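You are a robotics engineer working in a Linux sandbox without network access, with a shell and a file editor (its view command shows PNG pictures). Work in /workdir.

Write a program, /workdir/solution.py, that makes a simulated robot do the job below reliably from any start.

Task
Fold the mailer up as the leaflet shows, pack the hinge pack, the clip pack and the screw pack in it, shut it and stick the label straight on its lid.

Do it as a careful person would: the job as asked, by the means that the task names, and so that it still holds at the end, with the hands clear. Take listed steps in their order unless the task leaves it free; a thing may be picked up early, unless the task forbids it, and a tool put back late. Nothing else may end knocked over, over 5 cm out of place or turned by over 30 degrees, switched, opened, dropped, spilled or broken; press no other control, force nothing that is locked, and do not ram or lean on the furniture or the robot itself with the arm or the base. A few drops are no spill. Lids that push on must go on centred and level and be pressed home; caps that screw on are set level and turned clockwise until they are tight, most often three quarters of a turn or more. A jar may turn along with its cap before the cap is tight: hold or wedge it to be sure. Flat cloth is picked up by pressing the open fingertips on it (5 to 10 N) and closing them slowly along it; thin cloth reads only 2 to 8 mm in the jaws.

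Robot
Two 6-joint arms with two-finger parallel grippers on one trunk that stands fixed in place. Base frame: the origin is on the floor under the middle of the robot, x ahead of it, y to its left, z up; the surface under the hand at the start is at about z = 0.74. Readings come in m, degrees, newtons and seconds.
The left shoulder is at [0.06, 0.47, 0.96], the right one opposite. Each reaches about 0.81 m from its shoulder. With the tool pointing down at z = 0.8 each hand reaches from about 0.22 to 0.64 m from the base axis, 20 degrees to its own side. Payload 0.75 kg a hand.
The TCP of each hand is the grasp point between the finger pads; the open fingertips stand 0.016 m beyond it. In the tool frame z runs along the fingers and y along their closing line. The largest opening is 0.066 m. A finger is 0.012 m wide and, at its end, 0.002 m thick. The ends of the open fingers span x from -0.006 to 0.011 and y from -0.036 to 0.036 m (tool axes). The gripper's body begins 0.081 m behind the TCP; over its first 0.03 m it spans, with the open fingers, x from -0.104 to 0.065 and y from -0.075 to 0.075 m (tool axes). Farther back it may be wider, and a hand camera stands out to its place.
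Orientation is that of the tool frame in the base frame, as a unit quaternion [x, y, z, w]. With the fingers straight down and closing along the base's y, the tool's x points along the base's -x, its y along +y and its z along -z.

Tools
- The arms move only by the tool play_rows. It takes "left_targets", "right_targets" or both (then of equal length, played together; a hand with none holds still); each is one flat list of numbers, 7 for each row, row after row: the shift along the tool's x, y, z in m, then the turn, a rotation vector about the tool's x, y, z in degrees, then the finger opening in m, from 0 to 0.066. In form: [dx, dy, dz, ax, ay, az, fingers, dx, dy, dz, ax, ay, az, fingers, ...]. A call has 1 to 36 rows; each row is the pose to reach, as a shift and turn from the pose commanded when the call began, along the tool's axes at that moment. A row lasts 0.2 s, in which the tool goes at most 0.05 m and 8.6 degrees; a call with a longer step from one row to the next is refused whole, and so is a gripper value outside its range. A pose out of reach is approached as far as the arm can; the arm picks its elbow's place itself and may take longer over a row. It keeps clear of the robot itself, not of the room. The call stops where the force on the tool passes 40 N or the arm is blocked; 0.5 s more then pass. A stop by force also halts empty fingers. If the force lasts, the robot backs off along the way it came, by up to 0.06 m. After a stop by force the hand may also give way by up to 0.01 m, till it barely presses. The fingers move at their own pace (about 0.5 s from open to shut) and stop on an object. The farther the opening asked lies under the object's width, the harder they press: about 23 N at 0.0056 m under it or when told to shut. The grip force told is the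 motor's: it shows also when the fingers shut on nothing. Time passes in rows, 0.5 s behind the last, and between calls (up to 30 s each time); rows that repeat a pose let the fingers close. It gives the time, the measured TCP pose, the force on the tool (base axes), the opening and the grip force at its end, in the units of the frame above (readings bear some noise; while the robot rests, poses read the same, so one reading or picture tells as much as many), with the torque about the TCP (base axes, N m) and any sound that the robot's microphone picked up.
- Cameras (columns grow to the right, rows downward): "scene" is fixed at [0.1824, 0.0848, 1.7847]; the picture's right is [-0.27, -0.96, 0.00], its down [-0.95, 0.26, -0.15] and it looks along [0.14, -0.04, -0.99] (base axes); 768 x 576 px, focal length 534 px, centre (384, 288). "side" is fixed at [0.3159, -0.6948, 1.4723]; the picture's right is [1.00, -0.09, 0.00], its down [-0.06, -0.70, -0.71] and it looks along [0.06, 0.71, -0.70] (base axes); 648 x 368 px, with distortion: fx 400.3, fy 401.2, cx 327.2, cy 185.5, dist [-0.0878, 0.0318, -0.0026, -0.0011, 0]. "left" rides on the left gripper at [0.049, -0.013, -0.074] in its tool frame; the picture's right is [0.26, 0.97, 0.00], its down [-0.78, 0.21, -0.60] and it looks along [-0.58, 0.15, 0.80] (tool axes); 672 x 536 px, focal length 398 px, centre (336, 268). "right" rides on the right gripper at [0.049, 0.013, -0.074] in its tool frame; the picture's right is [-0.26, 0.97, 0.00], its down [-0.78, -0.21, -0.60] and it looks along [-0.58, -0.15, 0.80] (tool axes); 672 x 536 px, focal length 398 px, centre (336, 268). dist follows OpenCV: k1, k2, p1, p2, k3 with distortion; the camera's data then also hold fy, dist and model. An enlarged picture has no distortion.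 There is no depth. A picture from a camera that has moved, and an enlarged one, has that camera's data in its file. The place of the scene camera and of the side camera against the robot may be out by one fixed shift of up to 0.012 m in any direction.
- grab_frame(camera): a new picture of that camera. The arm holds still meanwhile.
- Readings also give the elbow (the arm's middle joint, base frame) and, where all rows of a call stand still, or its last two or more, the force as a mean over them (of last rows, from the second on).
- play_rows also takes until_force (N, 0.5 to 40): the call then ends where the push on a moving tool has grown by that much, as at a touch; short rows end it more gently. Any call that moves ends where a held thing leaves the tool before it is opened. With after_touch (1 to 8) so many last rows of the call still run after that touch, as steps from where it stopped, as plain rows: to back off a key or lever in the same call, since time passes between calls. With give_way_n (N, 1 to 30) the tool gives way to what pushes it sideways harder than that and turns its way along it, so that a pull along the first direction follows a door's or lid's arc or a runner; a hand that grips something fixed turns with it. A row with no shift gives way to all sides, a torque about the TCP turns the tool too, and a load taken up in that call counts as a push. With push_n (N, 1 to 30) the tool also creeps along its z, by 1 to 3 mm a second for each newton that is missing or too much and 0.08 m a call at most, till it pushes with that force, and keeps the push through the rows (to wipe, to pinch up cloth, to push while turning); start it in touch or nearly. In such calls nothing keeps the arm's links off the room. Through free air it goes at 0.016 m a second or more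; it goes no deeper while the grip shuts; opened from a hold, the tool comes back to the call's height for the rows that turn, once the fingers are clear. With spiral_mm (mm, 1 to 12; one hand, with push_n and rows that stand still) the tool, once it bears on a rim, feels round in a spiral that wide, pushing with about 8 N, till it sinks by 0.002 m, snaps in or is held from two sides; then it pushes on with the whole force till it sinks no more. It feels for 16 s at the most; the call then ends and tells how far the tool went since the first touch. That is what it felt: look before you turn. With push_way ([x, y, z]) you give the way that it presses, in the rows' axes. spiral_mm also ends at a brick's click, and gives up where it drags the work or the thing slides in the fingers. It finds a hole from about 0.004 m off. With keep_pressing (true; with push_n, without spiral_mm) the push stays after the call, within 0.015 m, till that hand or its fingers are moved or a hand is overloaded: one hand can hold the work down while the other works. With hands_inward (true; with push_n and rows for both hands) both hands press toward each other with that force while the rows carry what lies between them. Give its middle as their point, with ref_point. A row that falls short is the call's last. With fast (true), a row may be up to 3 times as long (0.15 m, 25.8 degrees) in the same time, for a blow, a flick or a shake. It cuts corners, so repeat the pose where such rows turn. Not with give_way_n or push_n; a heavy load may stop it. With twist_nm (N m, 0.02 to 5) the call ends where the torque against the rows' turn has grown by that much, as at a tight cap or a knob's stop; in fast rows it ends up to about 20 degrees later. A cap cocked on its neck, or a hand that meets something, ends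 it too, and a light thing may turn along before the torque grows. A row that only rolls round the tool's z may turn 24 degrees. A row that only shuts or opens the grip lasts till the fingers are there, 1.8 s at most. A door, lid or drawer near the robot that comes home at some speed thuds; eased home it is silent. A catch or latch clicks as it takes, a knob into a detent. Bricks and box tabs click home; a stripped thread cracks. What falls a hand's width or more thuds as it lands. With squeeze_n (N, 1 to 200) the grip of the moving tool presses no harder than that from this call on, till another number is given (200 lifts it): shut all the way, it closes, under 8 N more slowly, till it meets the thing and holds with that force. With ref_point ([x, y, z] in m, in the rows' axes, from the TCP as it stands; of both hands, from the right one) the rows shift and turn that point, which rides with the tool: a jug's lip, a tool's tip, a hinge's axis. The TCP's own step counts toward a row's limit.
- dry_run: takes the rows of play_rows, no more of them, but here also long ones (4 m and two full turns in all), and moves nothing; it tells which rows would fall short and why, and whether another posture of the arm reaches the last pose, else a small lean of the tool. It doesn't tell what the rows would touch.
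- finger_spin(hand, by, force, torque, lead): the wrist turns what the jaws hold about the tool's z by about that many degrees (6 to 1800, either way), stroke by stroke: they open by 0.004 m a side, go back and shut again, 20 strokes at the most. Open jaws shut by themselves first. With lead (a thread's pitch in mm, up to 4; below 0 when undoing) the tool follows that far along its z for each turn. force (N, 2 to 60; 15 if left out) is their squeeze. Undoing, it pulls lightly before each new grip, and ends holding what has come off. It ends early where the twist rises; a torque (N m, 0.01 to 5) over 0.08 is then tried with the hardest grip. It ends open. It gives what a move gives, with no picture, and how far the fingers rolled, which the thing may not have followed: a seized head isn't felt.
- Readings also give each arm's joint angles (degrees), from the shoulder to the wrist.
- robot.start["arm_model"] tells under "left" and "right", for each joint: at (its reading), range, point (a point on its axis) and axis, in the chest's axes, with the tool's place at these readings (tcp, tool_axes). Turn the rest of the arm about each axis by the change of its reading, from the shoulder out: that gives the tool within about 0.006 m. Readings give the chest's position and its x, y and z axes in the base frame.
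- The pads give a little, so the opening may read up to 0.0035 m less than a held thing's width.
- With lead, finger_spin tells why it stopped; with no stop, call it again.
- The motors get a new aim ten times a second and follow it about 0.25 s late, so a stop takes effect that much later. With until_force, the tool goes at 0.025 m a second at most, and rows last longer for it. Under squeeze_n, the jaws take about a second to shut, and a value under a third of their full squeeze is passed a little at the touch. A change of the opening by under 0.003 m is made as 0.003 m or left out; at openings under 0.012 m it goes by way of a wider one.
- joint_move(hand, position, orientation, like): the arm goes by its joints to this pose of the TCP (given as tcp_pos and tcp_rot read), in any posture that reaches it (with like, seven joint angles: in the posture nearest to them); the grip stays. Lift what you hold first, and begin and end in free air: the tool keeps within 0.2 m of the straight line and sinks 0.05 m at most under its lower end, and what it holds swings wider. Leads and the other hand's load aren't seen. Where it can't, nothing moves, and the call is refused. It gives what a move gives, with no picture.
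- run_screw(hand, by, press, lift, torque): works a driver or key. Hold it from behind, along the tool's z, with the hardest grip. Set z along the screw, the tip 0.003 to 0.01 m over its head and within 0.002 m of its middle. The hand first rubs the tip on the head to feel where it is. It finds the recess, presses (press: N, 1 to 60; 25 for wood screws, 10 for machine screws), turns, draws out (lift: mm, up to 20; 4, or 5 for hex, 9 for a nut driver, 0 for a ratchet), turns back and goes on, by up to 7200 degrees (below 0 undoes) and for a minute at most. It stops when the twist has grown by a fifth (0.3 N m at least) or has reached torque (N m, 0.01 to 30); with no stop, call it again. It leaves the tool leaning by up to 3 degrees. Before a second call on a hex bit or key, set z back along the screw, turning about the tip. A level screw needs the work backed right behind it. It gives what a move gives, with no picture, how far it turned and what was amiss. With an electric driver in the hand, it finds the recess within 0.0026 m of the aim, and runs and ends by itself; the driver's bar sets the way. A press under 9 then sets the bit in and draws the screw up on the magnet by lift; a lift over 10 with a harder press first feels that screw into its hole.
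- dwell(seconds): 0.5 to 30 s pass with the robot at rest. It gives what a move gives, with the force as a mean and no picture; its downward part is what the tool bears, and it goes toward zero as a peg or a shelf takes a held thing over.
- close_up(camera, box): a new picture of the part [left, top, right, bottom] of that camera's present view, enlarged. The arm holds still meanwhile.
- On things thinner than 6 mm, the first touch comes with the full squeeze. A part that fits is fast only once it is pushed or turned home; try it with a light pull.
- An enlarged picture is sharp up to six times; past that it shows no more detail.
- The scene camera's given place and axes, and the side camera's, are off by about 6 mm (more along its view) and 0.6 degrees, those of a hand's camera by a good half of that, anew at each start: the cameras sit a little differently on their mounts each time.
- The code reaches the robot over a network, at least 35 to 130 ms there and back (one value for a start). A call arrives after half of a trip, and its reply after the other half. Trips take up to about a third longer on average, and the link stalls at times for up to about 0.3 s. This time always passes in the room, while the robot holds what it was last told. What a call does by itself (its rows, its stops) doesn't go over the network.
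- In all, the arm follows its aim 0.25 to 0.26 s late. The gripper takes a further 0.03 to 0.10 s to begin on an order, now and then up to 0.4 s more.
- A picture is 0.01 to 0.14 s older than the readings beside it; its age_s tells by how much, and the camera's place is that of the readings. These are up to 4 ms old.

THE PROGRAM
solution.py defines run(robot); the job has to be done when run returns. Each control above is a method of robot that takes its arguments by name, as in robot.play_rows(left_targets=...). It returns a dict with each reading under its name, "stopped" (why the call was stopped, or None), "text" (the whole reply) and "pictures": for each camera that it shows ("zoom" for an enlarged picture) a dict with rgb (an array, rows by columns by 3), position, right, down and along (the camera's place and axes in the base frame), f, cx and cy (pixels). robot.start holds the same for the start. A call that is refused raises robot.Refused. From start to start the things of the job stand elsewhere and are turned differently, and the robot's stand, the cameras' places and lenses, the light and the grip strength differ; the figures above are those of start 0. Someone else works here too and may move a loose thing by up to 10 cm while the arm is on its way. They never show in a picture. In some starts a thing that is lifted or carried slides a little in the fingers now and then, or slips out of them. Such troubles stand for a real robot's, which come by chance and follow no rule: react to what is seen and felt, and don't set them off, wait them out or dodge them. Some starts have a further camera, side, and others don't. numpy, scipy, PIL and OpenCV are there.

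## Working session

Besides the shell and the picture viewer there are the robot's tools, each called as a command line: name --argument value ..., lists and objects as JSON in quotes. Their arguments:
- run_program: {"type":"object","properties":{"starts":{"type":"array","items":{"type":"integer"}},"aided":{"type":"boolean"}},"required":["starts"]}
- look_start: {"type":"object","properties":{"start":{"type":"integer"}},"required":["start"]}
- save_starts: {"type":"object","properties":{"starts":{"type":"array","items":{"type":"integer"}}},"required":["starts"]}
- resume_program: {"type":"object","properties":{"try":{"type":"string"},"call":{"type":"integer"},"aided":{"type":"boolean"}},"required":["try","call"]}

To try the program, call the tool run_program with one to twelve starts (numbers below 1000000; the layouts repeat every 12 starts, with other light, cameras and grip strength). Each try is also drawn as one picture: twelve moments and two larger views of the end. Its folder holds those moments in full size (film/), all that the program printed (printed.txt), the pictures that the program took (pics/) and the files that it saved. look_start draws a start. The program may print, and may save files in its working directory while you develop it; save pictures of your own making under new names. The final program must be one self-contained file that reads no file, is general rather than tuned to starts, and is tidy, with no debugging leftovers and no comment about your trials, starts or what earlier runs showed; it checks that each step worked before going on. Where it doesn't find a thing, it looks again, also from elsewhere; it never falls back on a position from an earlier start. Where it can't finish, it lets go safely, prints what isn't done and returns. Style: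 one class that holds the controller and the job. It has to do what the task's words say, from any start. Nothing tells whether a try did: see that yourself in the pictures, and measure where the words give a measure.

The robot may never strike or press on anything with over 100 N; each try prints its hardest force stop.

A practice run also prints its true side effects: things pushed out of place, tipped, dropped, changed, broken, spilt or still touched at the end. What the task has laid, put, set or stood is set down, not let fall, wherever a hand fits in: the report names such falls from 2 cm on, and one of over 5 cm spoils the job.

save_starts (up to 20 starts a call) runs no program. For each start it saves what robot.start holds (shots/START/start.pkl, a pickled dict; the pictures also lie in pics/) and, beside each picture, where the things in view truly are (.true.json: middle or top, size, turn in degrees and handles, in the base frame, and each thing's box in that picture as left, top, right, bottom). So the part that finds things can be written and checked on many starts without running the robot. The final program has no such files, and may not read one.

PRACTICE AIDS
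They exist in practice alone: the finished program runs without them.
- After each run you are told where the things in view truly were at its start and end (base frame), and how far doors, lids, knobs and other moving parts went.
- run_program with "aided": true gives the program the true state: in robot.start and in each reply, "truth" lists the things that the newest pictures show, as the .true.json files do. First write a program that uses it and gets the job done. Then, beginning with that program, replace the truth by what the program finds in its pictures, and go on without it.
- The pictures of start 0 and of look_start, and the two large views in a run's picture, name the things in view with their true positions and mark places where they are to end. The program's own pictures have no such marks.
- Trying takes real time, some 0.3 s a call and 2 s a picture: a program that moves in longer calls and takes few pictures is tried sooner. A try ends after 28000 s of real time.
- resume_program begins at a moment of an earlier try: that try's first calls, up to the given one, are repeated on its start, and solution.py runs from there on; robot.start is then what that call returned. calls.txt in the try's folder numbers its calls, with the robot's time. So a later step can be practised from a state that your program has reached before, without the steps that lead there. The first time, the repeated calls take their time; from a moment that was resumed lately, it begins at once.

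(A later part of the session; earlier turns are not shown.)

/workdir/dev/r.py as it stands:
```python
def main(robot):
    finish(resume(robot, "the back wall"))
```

View /workdir/tmp/a.png

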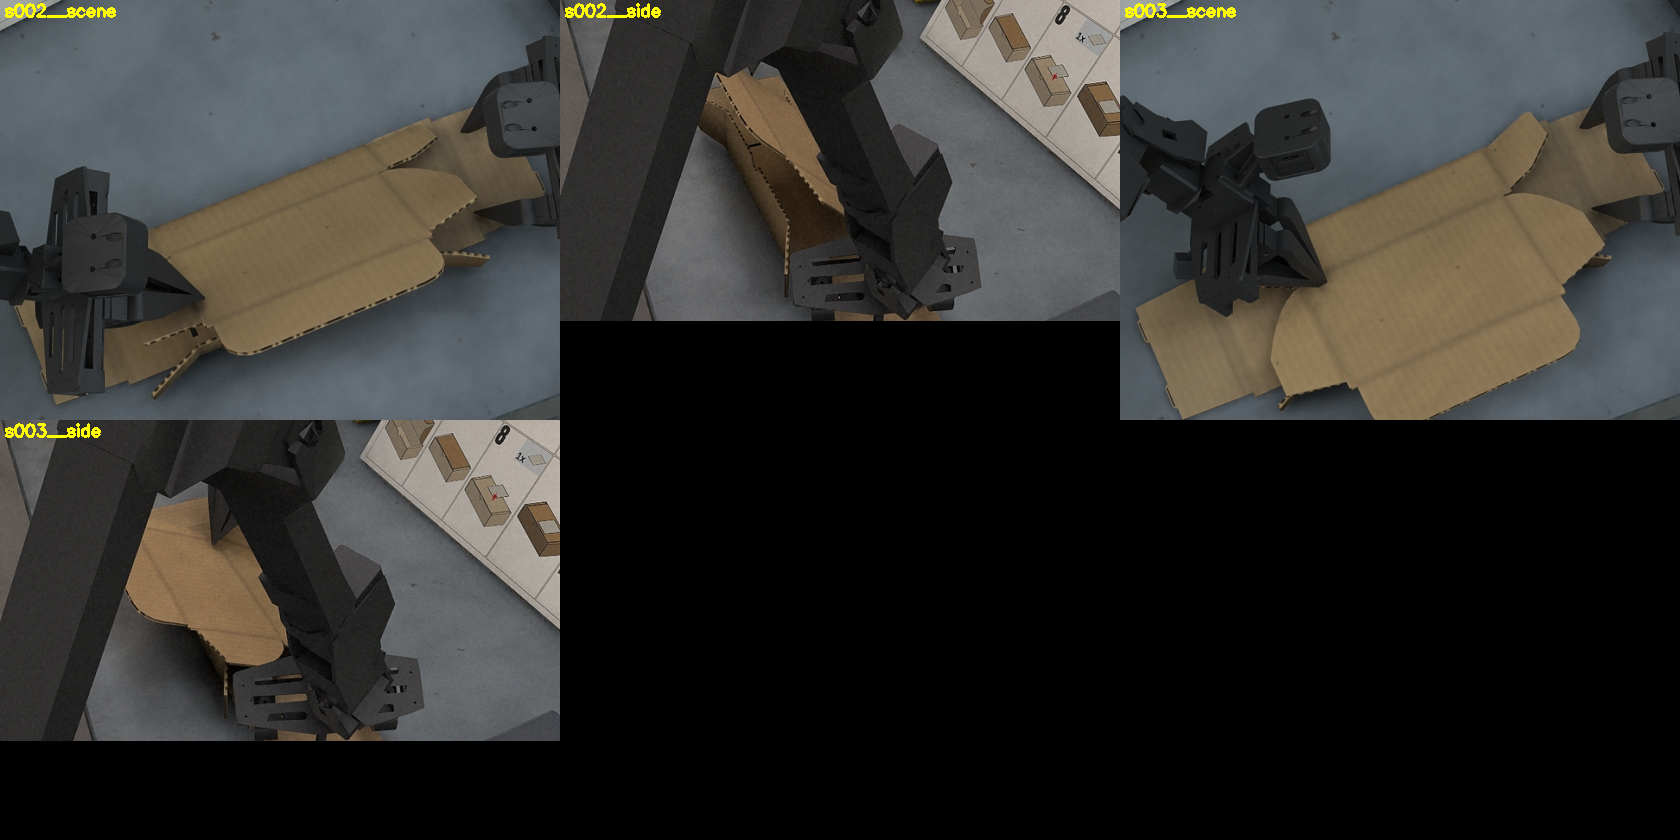

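```bash
cd /workdir && for r in runs/11[46]_start*; do echo -n "$(basename $r): "; awk '/^===== the back wall 0/{f=1} f&&/^held/{n++; if(n==2){print m, $0; exit}} f&&n==1&&/  more/{m=m" "$2"/"$3}' $r/log.txt | sed 's/held t=[0-9.]* l//; s/op=0.0//'; done
```

```text
114_start71:  13.7/2.8 9.9/4.8 5.1/5.0  p=[-70.7  -7.   40.7] err=[-0.7 -3.   3.5] rot=[ 3.5  1.7 -3.2] 
114_start72:  11.1/2.1 7.5/3.5 4.0/4.2 1.8/4.5  p=[-71.1 -10.4  38.5] err=[-1.1 -6.4  1.4] rot=[ 3.1  1.7 -3.3] 
114_start73:  13.2/2.8 9.2/4.8 4.7/5.0  p=[-70.4 -10.1  39.6] err=[-0.4 -6.1  2.5] rot=[ 2.8  1.8 -3. ] 
114_start74:  13.3/2.5 9.3/4.2 5.3/5.0  p=[-71.   -8.7  39.8] err=[-1.  -4.7  2.7] rot=[ 3.2  1.7 -3.1] 
114_start75:  11.9/2.5 8.1/4.3 4.0/5.0  p=[-68.6  -9.9  39.9] err=[ 1.4 -5.9  2.8] rot=[ 2.8  1.4 -2.5] 
114_start76:  4.3/0.9 2.8/1.5 2.1/2.0  p=[-68.9  -4.7  38.3] err=[ 1.1 -0.7  1.2] rot=[ 2.   0.7 -1.7] 
114_start77:  12.8/2.7 8.5/4.5 4.5/5.0  p=[-71.5  -9.   39.7] err=[-1.5 -5.   2.6] rot=[ 2.6  1.6 -2.6] 
114_start78:  13.4/2.8 8.9/4.7 5.0/5.0  p=[-69.4 -10.7  40.7] err=[ 0.6 -6.7  3.6] rot=[ 2.8  1.2 -2.9] 
114_start79:  13.2/2.7 8.9/4.6 4.5/5.0  p=[-70.2  -9.4  39.8] err=[-0.2 -5.4  2.7] rot=[ 2.8  1.6 -3. ] 
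114_start80:  13.8/3.0 9.1/4.9 4.9/5.0  p=[-70.4  -7.6  40.6] err=[-0.4 -3.6  3.5] rot=[ 3.4  1.6 -3. ] 
114_start81:  10.6/2.0 7.1/3.4 4.0/4.2 1.6/4.5  p=[-69.   -9.1  37.6] err=[ 1.  -5.1  0.5] rot=[ 2.7  1.6 -2.9] 
114_start82:  11.9/2.3 7.2/3.7 3.4/4.3  p=[-71.3 -11.2  40.1] err=[-1.3 -7.2  3. ] rot=[ 2.5  1.5 -2.7] 
116_start83:  12.6/2.6 8.8/4.3 5.3/5.0  p=[-69.3  -7.9  40. ] err=[ 0.7 -3.9  2.9] rot=[ 3.2  1.7 -2.9] 
116_start84:  -3.4/-0.6 -3.5/-1.3 -2.4/-1.5  p=[-73.2  -4.1  36.5] err=[-3.2 -0.1 -0.6] rot=[ 0.7  0.6 -0.7] 
116_start85:  7.5/1.6 5.1/2.7 3.1/3.4 1.8/3.8  p=[-70.1  -9.4  40.7] err=[-0.1 -5.4  3.6] rot=[ 2.7  1.6 -3.1] 
116_start86:  10.6/2.0 7.4/3.4 4.5/4.2 1.9/4.6  p=[-70.7  -9.2  38.8] err=[-0.7 -5.2  1.6] rot=[ 3.   1.9 -3.2] 
116_start87:  14.0/3.0 9.3/5.0 4.8/5.0  p=[-68.9  -8.2  40.6] err=[ 1.1 -4.2  3.5] rot=[ 2.7  1.4 -2.8] 
116_start88:  9.1/2.0 6.5/3.4 3.8/4.2 1.6/4.5  p=[-71.4 -10.4  39.2] err=[-1.4 -6.4  2.1] rot=[ 2.5  1.6 -2.9] 
116_start89:  13.9/2.9 9.5/4.9 4.9/5.0  p=[-70.8  -8.1  40.8] err=[-0.8 -4.   3.7] rot=[ 3.   1.5 -2.9] 
116_start90:  13.8/2.9 9.1/4.8 4.6/5.0  p=[-69.9 -10.   40.2] err=[ 0.1 -6.   3.1] rot=[ 3.   1.2 -3.1] 
116_start91:  13.0/2.7 8.4/4.5 5.0/5.0  p=[-69.3  -8.7  40. ] err=[ 0.7 -4.6  2.9] rot=[ 2.9  1.7 -3.1] 
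116_start92:  2.3/0.5  p=[-73.3  -3.2  35.7] err=[-3.3  0.8 -1.4] rot=[ 1.   1.1 -0.8] 
116_start93:  11.8/2.3 7.9/3.8 3.6/4.5 1.9/4.9  p=[-69.8 -10.6  39.8] err=[ 0.2 -6.6  2.7] rot=[ 2.9  1.7 -3.3] 
116_start94:  10.8/2.1 7.6/3.5 4.7/4.4 1.7/4.8  p=[-68.5 -11.1  40. ] err=[ 1.5 -7.1  2.9] rot=[ 2.8  1.5 -3.3] 
```

```bash
cd /workdir && ./r.sh '' && cat src/h_label.py
```

```text
23:39:26
    # ------------------------------------------------------------------ the label
    def seek_label(self, view):
        """Where a view best shows a white label on a dark feeder, its free end towards the robot; as a label pose."""
        colours, grid = self.plan_view(view, self.table + FEEDER_HEIGHT, 2.5)
        white = np.log(cv2.morphologyEx(colours.min(2), cv2.MORPH_CLOSE, np.ones((5, 5), np.uint8)) + 15)
        shown = colours.any(2)
        white = cv2.copyMakeBorder(np.where(shown, white, np.median(white[shown])), *[45] * 4, cv2.BORDER_REPLICATE)
        near = np.uint8((abs(grid - [470, -380]) < [190, 200]).all(-1))     # within the right hand's reach
        offsets, best = np.moveaxis(np.mgrid[-45:46, -45:46], 0, -1) * 2.5, (-np.inf,)
        for yaw in range(-175, 0, 5):
            x, y = np.moveaxis(offsets @ turn("z", yaw)[:2, :2], -1, 0)
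            label = (abs(x) < 28) & (abs(y) < 41)
            parts = (x > 33) & (x < 55) & (abs(y - 25) < 38), (x < -33) & (x > -55) & (abs(y - 25) < 38), (abs(x) < 50) & (abs(y - 68) < 22)
            light, *dark = (cv2.matchTemplate(white, np.float32(part / part.sum()), cv2.TM_CCORR) for part in (label, *parts))
            _, score, _, (j, i) = cv2.minMaxLoc(light - np.max(dark, 0), near)
            best = max(best, (score, *grid[i, j], yaw))
        self.cost = best[0]
        return A([*best[1:3], self.table + FEEDER_HEIGHT, best[3], 0, 0])

    @staticmethod
    def label_axes(pose):
        return turn("z", pose[3]) @ turn("x", -pose[4]) @ turn("y", pose[5])

    def fit_label(self, view, guess, spread, start=-50):
        """Fits the label's pose (base place, yaw, dip, roll) to its outline from `start` along it on; None if it isn't there."""
        scale = view.f / norm(guess[:3] - view.place)
        white = np.log(cv2.morphologyEx(view.soft[..., 2], cv2.MORPH_CLOSE, np.ones((2 * int(1.5 * scale) + 3,) * 2, np.uint8)) + 15)
        rim, out = LABEL_RIM[LABEL_RIM[:, 1] > start], LABEL_OUT[LABEL_RIM[:, 1] > start]

        def misfit(pose):
            error = ((view.pixel(pose[:3] + rim @ self.label_axes(pose).T) - at) * normal).sum(1)[fall > 0.1]
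            return np.r_[np.arcsinh(error / (reach / 6)), (pose - guess) / spread]

        pose = guess
        for reach in np.maximum(3, scale * A([14, 10, 5, 2, 1])):
            axes = self.label_axes(pose)
            at, normal, fall = view.edges(white, pose[:3] + rim @ axes.T, np.cross(UP, out) @ axes.T, out @ axes.T, reach)
            pose = least_squares(misfit, pose, max_nfev=20).x
        self.cost = (abs(misfit(pose)[:-6]) < 1.7).sum() / len(rim)
        return pose if (abs(misfit(pose)[:-6]) < 1.7).sum() > 0.55 * len(rim) else None

    def label_on_feeder(self, view):
        pose = self.seek_label(view)
        return self.fit_label(view if view.hand else self.scene_view(pose[:3], 260), pose, A([8, 8, 0.5, 8, 0.5, 0.5]))

    def find_label(self):
        """The label's pose on its feeder, by the scene camera or else by the right hand's from several places."""
        for view in self.looks("right", (400, -570), (300, -360)):
            pose = self.label_on_feeder(view)
            if pose is not None:
                return pose
        raise Trouble("the label is not on its feeder")

    def take_label(self, h):
        """Grips the label by the end that stands out over its feeder and peels it off.

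        The jaws come on from the inner side, and more steeply where the wrist would else meet the arm's own foot."""
        def grasp(x, y, z, opening=None):
            axes = turn("z", pose[3] - self.yaw)
            return self.local(pose[:3]) + axes @ [x, y, z], axes @ pointing(90, pitch, 90), opening

        pose = self.find_label()
        for pitch in range(28, 53, 4):
            wrists = [self.world(place - 216 * tool[:, 2]) for place, tool, _ in (grasp(-25, -50, 0), grasp(0, -29, 0))]
            if norm(A(wrists)[:, :2] - [60, -470]).min() > 128:
                break
        print('label', pose, self.cost, pitch)
        self.rebend(h, -1)
        self.fly(**{h: grasp(-25, -50, 44, 66)})
        self.settle(h, within=2)
        pose = self.fit_label(self.hand_view(h), pose, A([8, 8, 8, 3, 3, 3]))
        if pose is None:
            raise Trouble("the hand's camera does not show the label")
        print('label', pose, self.cost)
        self.go(h, grasp(-54, -32, 36, 30), grasp(-54, -30, 2), step=14)
        self.settle(h, within=1.5)
        self.go(h, grasp(0, -29, 2), step=9)
        self.settle(h, within=1.2)
        self.go(h, (None, None, 0), (None,), (None,), squeeze_n=15)
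        self.go(h, *[grasp(0, y, z) for y, z in ((-26, 12), (-20, 30), (-13, 60), (-13, 95))], step=6)

    def aim_label(self, h):
        """Holds the label over its place on the lid, steering by the scene camera."""
        place, yaw, bias = LABEL_PLACE + [0, -16, 50], 0, np.zeros(3)
        self.fly(**{h: (place + 30 * UP, pointing(90, 28, 90))})
        for _ in range(5):
            self.go(h, (place, pointing(90 + yaw, 28, 90)), step=12)
            self.settle(h)
            self.fit(self.scene_view(self.world([0, 0, 30]), 420))
            tip, tool = self.pose(h)
            guess = np.r_[self.world(tip + 23 * tool[:, 2] - 2.5 * UP) + bias, self.yaw + yaw, 35, 0]
            pose = self.fit_label(self.scene_view(guess[:3], 240), guess, A([8, 8, 1, 5, 1, 1]), -12)
            if pose is None:
                if self.label_on_feeder(self.scene_view()) is not None:
                    raise Trouble("the label has stayed on its feeder")
                continue
            far = self.local(pose[:3] + 42.5 * self.label_axes(pose)[:, 1])
            miss, askew = (LABEL_PLACE + [0, 41, 0] - far) * [1, 1, 0], wrap(self.yaw - pose[3])
            print('aim', pose, self.cost, miss, askew); self.ang()
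            if norm(miss) < 2 and abs(askew) < 0.8:
                return
            bias += pose[:3] - guess[:3]
            place, yaw = (far + miss + turn("z", askew) @ (tip - far)) * [1, 1, 0] + place * UP, yaw + askew

    def lay_label(self, h):
        """Lays the label down from its far edge on; the other hand holds it there while the finger is drawn out."""
        over = self.aim(h)[0] * [1, 1, 0] + LABEL_PLACE * UP
        self.go(h, *[(over + [0, y, z],) for y, z in ((0, 37), (-4, 30), (-8.5, 21), (-11, 12), (-12, 6))], step=3)
        self.press(8, **{OTHER[h]: (LABEL_PLACE + [0, 18, 3], pointing(90 + 90 * SIDE[OTHER[h]], 62))})
        self.go(h, (None, None, 7), (None,), (over + [0, -22, 8],), step=3)
        self.go(h, (over + [0, -34, 12],), step=5)
        self.go(h, (over + [25, -34, 30],), (over + [60, -22, 80],), step=15)
        self.release(OTHER[h], up=70)

    def dab_label(self, h):
        """Presses the label down all over; rubbing would shift the mailer."""
        tool = pointing(90, 84)
        self.fly(**{h: (LABEL_PLACE + [0, 34, 30], tool, 0)})
        for opening, places in ((0, (34, 11, -11, -34)), (44, (-35, -12, 12, 35))):
            for y in places:
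                above = LABEL_PLACE + [0, y, 12]
                self.go(h, (above, tool, opening), (None,), step=12)
                self.settle(h, within=2.5)
                self.go(h, (above - 12 * UP,), (None, None, None, -11 * UP), *[(None,)] * 5, (None, None, None, 0 * UP), (above,), step=6)
        self.go(h, (above + 50 * UP,))

    def labelled(self):
        """Whether the label lies straight on the lid, clear of its edges."""
        guess = np.r_[self.world(LABEL_PLACE), self.yaw, 0, 0]
        pose = self.fit_label(self.scene_view(guess[:3], 240), guess, A([8, 8, 0.5, 5, 1, 1]))
        print('labelled', None if pose is None else (self.local(pose[:3]), wrap(pose[3] - self.yaw)), self.cost)
        return pose is not None and abs(wrap(pose[3] - self.yaw)) < 4 and abs(self.local(pose[:3])[1] - LABEL_PLACE[1]) < 9

    def stick_label(self):
        self.take_label("right")
        self.aim_label("right")
        self.lay_label("right")
```

resume_program --try "116_start86" --call 581 --aided true

```text
start 86: the program ran to its end; ended at 1394 s after 219 calls; force stops 0; side effects: none; picture: runs/127_start86/film.png
truly, at the start (base frame, m): mailer middle [0.362, 0.025, 0.741], turned -60.0 degrees; hinge pack middle [0.578, 0.421, 0.748], turned 56.0 degrees; mailer inside top [0.366, 0.027, 0.743], turned -60.0 degrees; clip pack middle [0.495, 0.289, 0.748], turned 142.0 degrees; screw pack middle [0.389, 0.27, 0.748], turned 108.0 degrees; label middle [0.368, -0.345, 0.815], turned -82.0 degrees; mailer right front ear middle [0.352, -0.118, 0.741], turned to -0.0 degrees (shut 90.0, open 0.0); mailer front wall middle [0.292, -0.016, 0.741], turned to 0.0 degrees (shut 90.0, open 0.0); mailer right outer wall middle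 [0.425, -0.084, 0.741], turned to -0.0 degrees (shut 90.0, open 0.0); mailer right wall top middle [0.44, -0.111, 0.741], turned to 0.0 degrees (shut 90.0, open 0.0); mailer right inner wall middle [0.456, -0.137, 0.741], turned to 0.0 degrees (shut 90.0, open 0.0); mailer right back ear middle [0.491, -0.038, 0.741], turned to 0.0 degrees (shut 90.0, open 0.0); mailer back wall middle [0.433, 0.066, 0.741], turned to -0.0 degrees (shut 90.0, open 0.0); mailer left lid wing middle [0.45, 0.199, 0.741], turned to 0.0 degrees (shut 90.0, open 0.0); mailer left front ear middle [0.234, 0.088, 0.741], turned to -0.0 degrees (shut 90.0, open 0.0); mailer left outer wall middle [0.299, 0.134, 0.741], turned to -0.0 degrees (shut 90.0, open 0.0)
truly, at the end (base frame, m): mailer middle [0.39, 0.042, 0.741], turned -86.0 degrees; hinge pack middle [0.396, -0.006, 0.751], turned 4.0 degrees; mailer inside top [0.394, 0.042, 0.743], turned -86.0 degrees; clip pack middle [0.391, 0.093, 0.751], turned -177.0 degrees; screw pack middle [0.394, 0.045, 0.751], turned 4.0 degrees; label middle [0.391, 0.023, 0.796], turned -87.0 degrees; label feeder middle [0.408, -0.34, 0.777], turned -82.0 degrees; mailer left wall top middle [0.383, 0.137, 0.797], turned to 81.1 degrees (shut 90.0, open 0.0); mailer left front ear middle [0.352, 0.134, 0.768], turned to 89.5 degrees (shut 90.0, open 0.0); mailer left outer wall middle [0.383, 0.14, 0.769], turned to 89.6 degrees (shut 90.0, open 0.0); mailer left inner wall middle [0.383, 0.133, 0.771], turned to 98.1 degrees (shut 90.0, open 0.0); mailer left lid wing middle [0.384, 0.125, 0.774], turned to 98.7 degrees (shut 90.0, open 0.0); mailer left back ear middle [0.413, 0.139, 0.767], turned to 89.5 degrees (shut 90.0, open 0.0);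 mailer right wall top middle [0.397, -0.053, 0.796], turned to 94.1 degrees (shut 90.0, open 0.0); mailer right front ear middle [0.366, -0.055, 0.768], turned to 89.5 degrees (shut 90.0, open 0.0); mailer lid middle [0.39, 0.042, 0.794], turned to 91.5 degrees (shut 90.0, open 0.0)
truly, parts that move: mailer right front ear turns from 90 (shut) to 0 (open) degrees: -0 at the start, -49.3 to 165 on the way, 89.5 at the end; mailer front wall turns from 90 (shut) to 0 (open) degrees: 0 at the start, 0 to 152.1 on the way, 89.4 at the end; mailer right outer wall turns from 90 (shut) to 0 (open) degrees: -0 at the start, -0 to 90.5 on the way, 89.5 at the end; mailer right wall top turns from 90 (shut) to 0 (open) degrees: 0 at the start, -1.1 to 98.9 on the way, 94.1 at the end; mailer right inner wall turns from 90 (shut) to 0 (open) degrees: 0 at the start, 0 to 109.3 on the way, 85.2 at the end; mailer right back ear turns from 90 (shut) to 0 (open) degrees: 0 at the start, -10.3 to 149.2 on the way, 89.5 at the end; mailer back wall turns from 90 (shut) to 0 (open) degrees: -0 at the start, -0.1 to 146.6 on the way, 91 at the end; mailer left lid wing turns from 90 (shut) to 0 (open) degrees: 0 at the start, -0.8 to 168.8 on the way, 98.7 at the end
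```

```bash
cd /workdir && grep -E '^=====|^  #|STOP|TEXT|Trouble|DONE' runs/127_start86/log.txt | sed -E 's/ [LR](be|fe)=[0-9]+//g' | cut -c1-150
```

```text
===== the tuck flap 0 581 1054.2
  #1 held box [ 1. -1.  2.] 1 tilt 0  bw=90 fw=90 Riw=85 Rlidwing=-1 Row=90 Rwt=95
  #2 clamped box [ 1. -1.  2.] 1 tilt 0  fw=90 Llidwing=7 lid=-2 Riw=85 Rlidwing=-1 Row=90 Rwt=95 tuckflap=2
  #3 tuck box [ 1. -1.  1.] 1 tilt 0  Llidwing=7 Lwt=81 lid=-1 Riw=85 Rlidwing=-1 Row=90 Rwt=95 tuckflap=116
  #4 look box [ 0. -0.  1.] 1 tilt 0  Liw=98 Llidwing=7 Low=90 Lwt=81 Rlidwing=-1 Rwt=93 tuckflap=66
  #5 look box [-0. -0.  1.] 1 tilt 0  bw=89 Liw=98 Llidwing=7 Low=90 Lwt=81 tuckflap=66
===== the left wing 0 611 1096.9
  #6 held box [ 0. -0.  1.] 1 tilt 0  bw=89 fw=90 Liw=98 Llidwing=7 Low=90 Riw=86 Row=90 Rwt=93
  #7  box [0. 1. 1.] 1 tilt 0  bw=88 fw=90 Liw=98 Llidwing=166 Low=90 Lwt=81 lid=-4 tuckflap=66
  #8 look box [1. 0. 1.] 0 tilt 0  Liw=98 Llidwing=99 Low=90 Lwt=81 lid=-1 Rlidwing=-1 tuckflap=66
===== the right wing 0 633 1151.2
  #9 held box [1. 0. 1.] 0 tilt 0  bw=89 fw=90 Liw=98 Low=90 Lwt=81 Riw=86 Row=90 Rwt=93
  #10  box [1. 0. 1.] 1 tilt 0  bw=88 fw=90 lid=-5 Riw=86 Rlidwing=171 Row=90 Rwt=93 tuckflap=66
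  #11 look box [ 1. -0.  1.] 1 tilt 0  Liw=98 Llidwing=99 Low=90 Lwt=81 lid=-1 Rlidwing=102 tuckflap=66
===== shutting the lid 0 651 1203.1
  #12 held box [ 1. -0.  2.] 1 tilt 0  bw=89 fw=90 lid=-1 Riw=85 Rlidwing=102 Row=90 Rwt=95 tuckflap=66
  #13 tipped box [ 1. -2.  2.] 2 tilt 0  fw=90 Llidwing=99 lid=74 Riw=85 Rlidwing=117 Row=90 Rwt=95 tuckflap=66
  #14 rest box [ 1. -2.  2.] 2 tilt 0  fw=90 Llidwing=99 lid=44 Riw=85 Rlidwing=102 Row=90 Rwt=95 tuckflap=66
  #15 pinched box [ 2. -0.  2.] 1 tilt 0  fw=90 Llidwing=99 lid=52 Riw=85 Rlidwing=102 Row=90 Rwt=95 tuckflap=117
  #16 61 box [ 2. -0.  2.] 1 tilt 0  fw=90 Llidwing=99 lid=67 Riw=85 Rlidwing=103 Row=90 Rwt=95 tuckflap=116
  #17 free box [2. 1. 2.] 1 tilt 0  bw=90 fw=90 Llidwing=99 lid=67 Riw=85 Rlidwing=102 Row=90 Rwt=95 tuckflap=116
  #18 70 box [-1.  6.  1.] 3 tilt 0  bw=91 fw=90 Llidwing=99 lid=70 Riw=85 Rlidwing=102 Row=90 Rwt=94 tuckflap=108
  #19 shut box [-1.  6.  1.] 2 tilt 0  fw=89 Llidwing=99 Lwt=81 lid=91 Rlidwing=102 Row=90 Rwt=94 tuckflap=88
  #20 look box [-1.  1.  1.] 1 tilt 0  Liw=98 Llidwing=99 Low=90 Lwt=81 lid=91 Rwt=94
  #21 look box [1. 1. 1.] 1 tilt 0  bw=91 fw=89 Liw=98 Llidwing=99 Low=90 Lwt=81 lid=91 tuckflap=88
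  #22 look box [-1.  1.  1.] 1 tilt 0  Liw=98 Llidwing=99 Low=90 Lwt=81 lid=91 Rwt=94
===== the label 0 706 1273.6
  #23 look box [-1.  1.  1.] 1 tilt 0  bw=91 fw=89 lid=91 Riw=85 Rlidwing=102 Row=90 Rwt=94 tuckflap=88
  #24  box [-1.  1.  1.] 1 tilt 0  bw=91 fw=89 lid=91 Riw=85 Rlidwing=102 Row=90 Rwt=94 tuckflap=88
  #25 look box [-1.  1.  1.] 1 tilt 0  bw=91 fw=89 lid=91 Riw=85 Rlidwing=102 Row=90 Rwt=94 tuckflap=88
  #26  box [-1.  1.  1.] 1 tilt 0  bw=91 fw=89 lid=91 Riw=85 Rlidwing=102 Row=90 Rwt=94 tuckflap=88
  #27 look box [-1.  1.  1.] 1 tilt 0  bw=91 fw=89 lid=91 Riw=85 Rlidwing=102 Row=90 Rwt=94 tuckflap=88
  #28  box [-1.  1.  1.] 1 tilt 0  bw=91 fw=89 lid=91 Riw=85 Rlidwing=102 Row=90 Rwt=94 tuckflap=88
  #29 look box [-1.  0.  1.] 0 tilt 0  Liw=98 Llidwing=99 Low=90 Lwt=81 lid=92 Rwt=94
===== pressing the label down 0 767 1338.2
  #30 look box [-1.  1.  1.] 0 tilt 0  Liw=98 Llidwing=99 Low=90 Lwt=81 lid=92 Rwt=94
  #31 look box [1. 1. 1.] 0 tilt 0  bw=91 fw=89 Liw=98 Llidwing=99 Low=90 Lwt=81 lid=92 tuckflap=88
  #32 look box [-1.  0.  1.] 0 tilt 0  Liw=98 Llidwing=99 Low=90 Lwt=81 lid=92 Rwt=94
ALL DONE
  #33 end box [-1.  0.  1.] 0 tilt 0  Liw=98 Llidwing=99 Low=90 Lwt=81 lid=92 Rwt=94
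```

```bash
cd /workdir; ls; wc -l src/*.py; cat b.sh r.sh sm.sh seg.sh flt.sh
```

```text
__pycache__
b.sh
dev
flt.sh
lr.sh
mk.sh
pic.sh
pics
r.sh
runs
seg.sh
shots
sm.sh
solution.py
src
start0
tmp
   355 src/a_head.py
   273 src/b_ctl.py
   220 src/c_cal.py
   172 src/c_see.py
   135 src/d_place.py
   139 src/dev.py
   246 src/e_fold.py
   196 src/f_pack.py
   111 src/g_shut.py
   137 src/h_label.py
    69 src/i_job.py
    16 src/z_run.py
  2069 total
#!/bin/bash
cd /workdir; cat src/[a-y]_*.py src/dev.py $1 > solution.py; python3 -m py_compile solution.py; date +%T
#!/bin/bash
# r.sh 'until' : build a solution that resumes at the matching checkpoint and stops after that step
cd /workdir; echo "def main(robot):
    finish(resume(robot, ${1:+\"$1\"}))" > dev/r.py; ./b.sh dev/r.py
#!/bin/bash
# summary of all starts of a run number
cd /workdir; for d in $(ls -d runs/$1_start* | sort -V); do echo "--- $d"; grep -E '^=====|^Trouble|^NOT DONE|^ALL DONE|Error|^labelled|^clicks [^2]|^slide|STOP.*(force|block)' $d/log.txt | sed -E 's/^===== (the )?(.*) 0 [0-9]+ [0-9.]+$/\2;/; s/^===== (the )?(.*) ([1-9]) ([0-9]+) [0-9.]+$/**\2 \3@\4;/' | cut -c1-150 | tr '\n' ' ' | sed -E 's/raising the lid; front wall; back wall;/walls;/; s/(left|right) ears; (left|right) side wall; (left|right) inner wall;/\1 end;/g'; echo; done
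#!/bin/bash
# [T=1] seg.sh run_start 'from pattern' nlines
cd /workdir; grep -v '^== check' runs/$1/log.txt | grep -v "^${T:+ZZ}~" | sed -n "/$2/,\$p" | head -${3:-40} | ./flt.sh | cut -c1-${W:-165}
#!/bin/bash
sed -E 's/ [LR](be|fe|ow)=(89|90|91)//g; s/ [LR]iw=(98|99)//g; s/ [LR]wt=(80|81)//g; s/ (bw|fw)=(88|89|90)//g; s/ [LR]iw=(8[4-9]|9[0-7])//g; s/ [LR]wt=(8[2-9]|9[0-5])//g; s/ tilt 0//; s/lidwing/w/g' | cut -c1-${W:-200}
```

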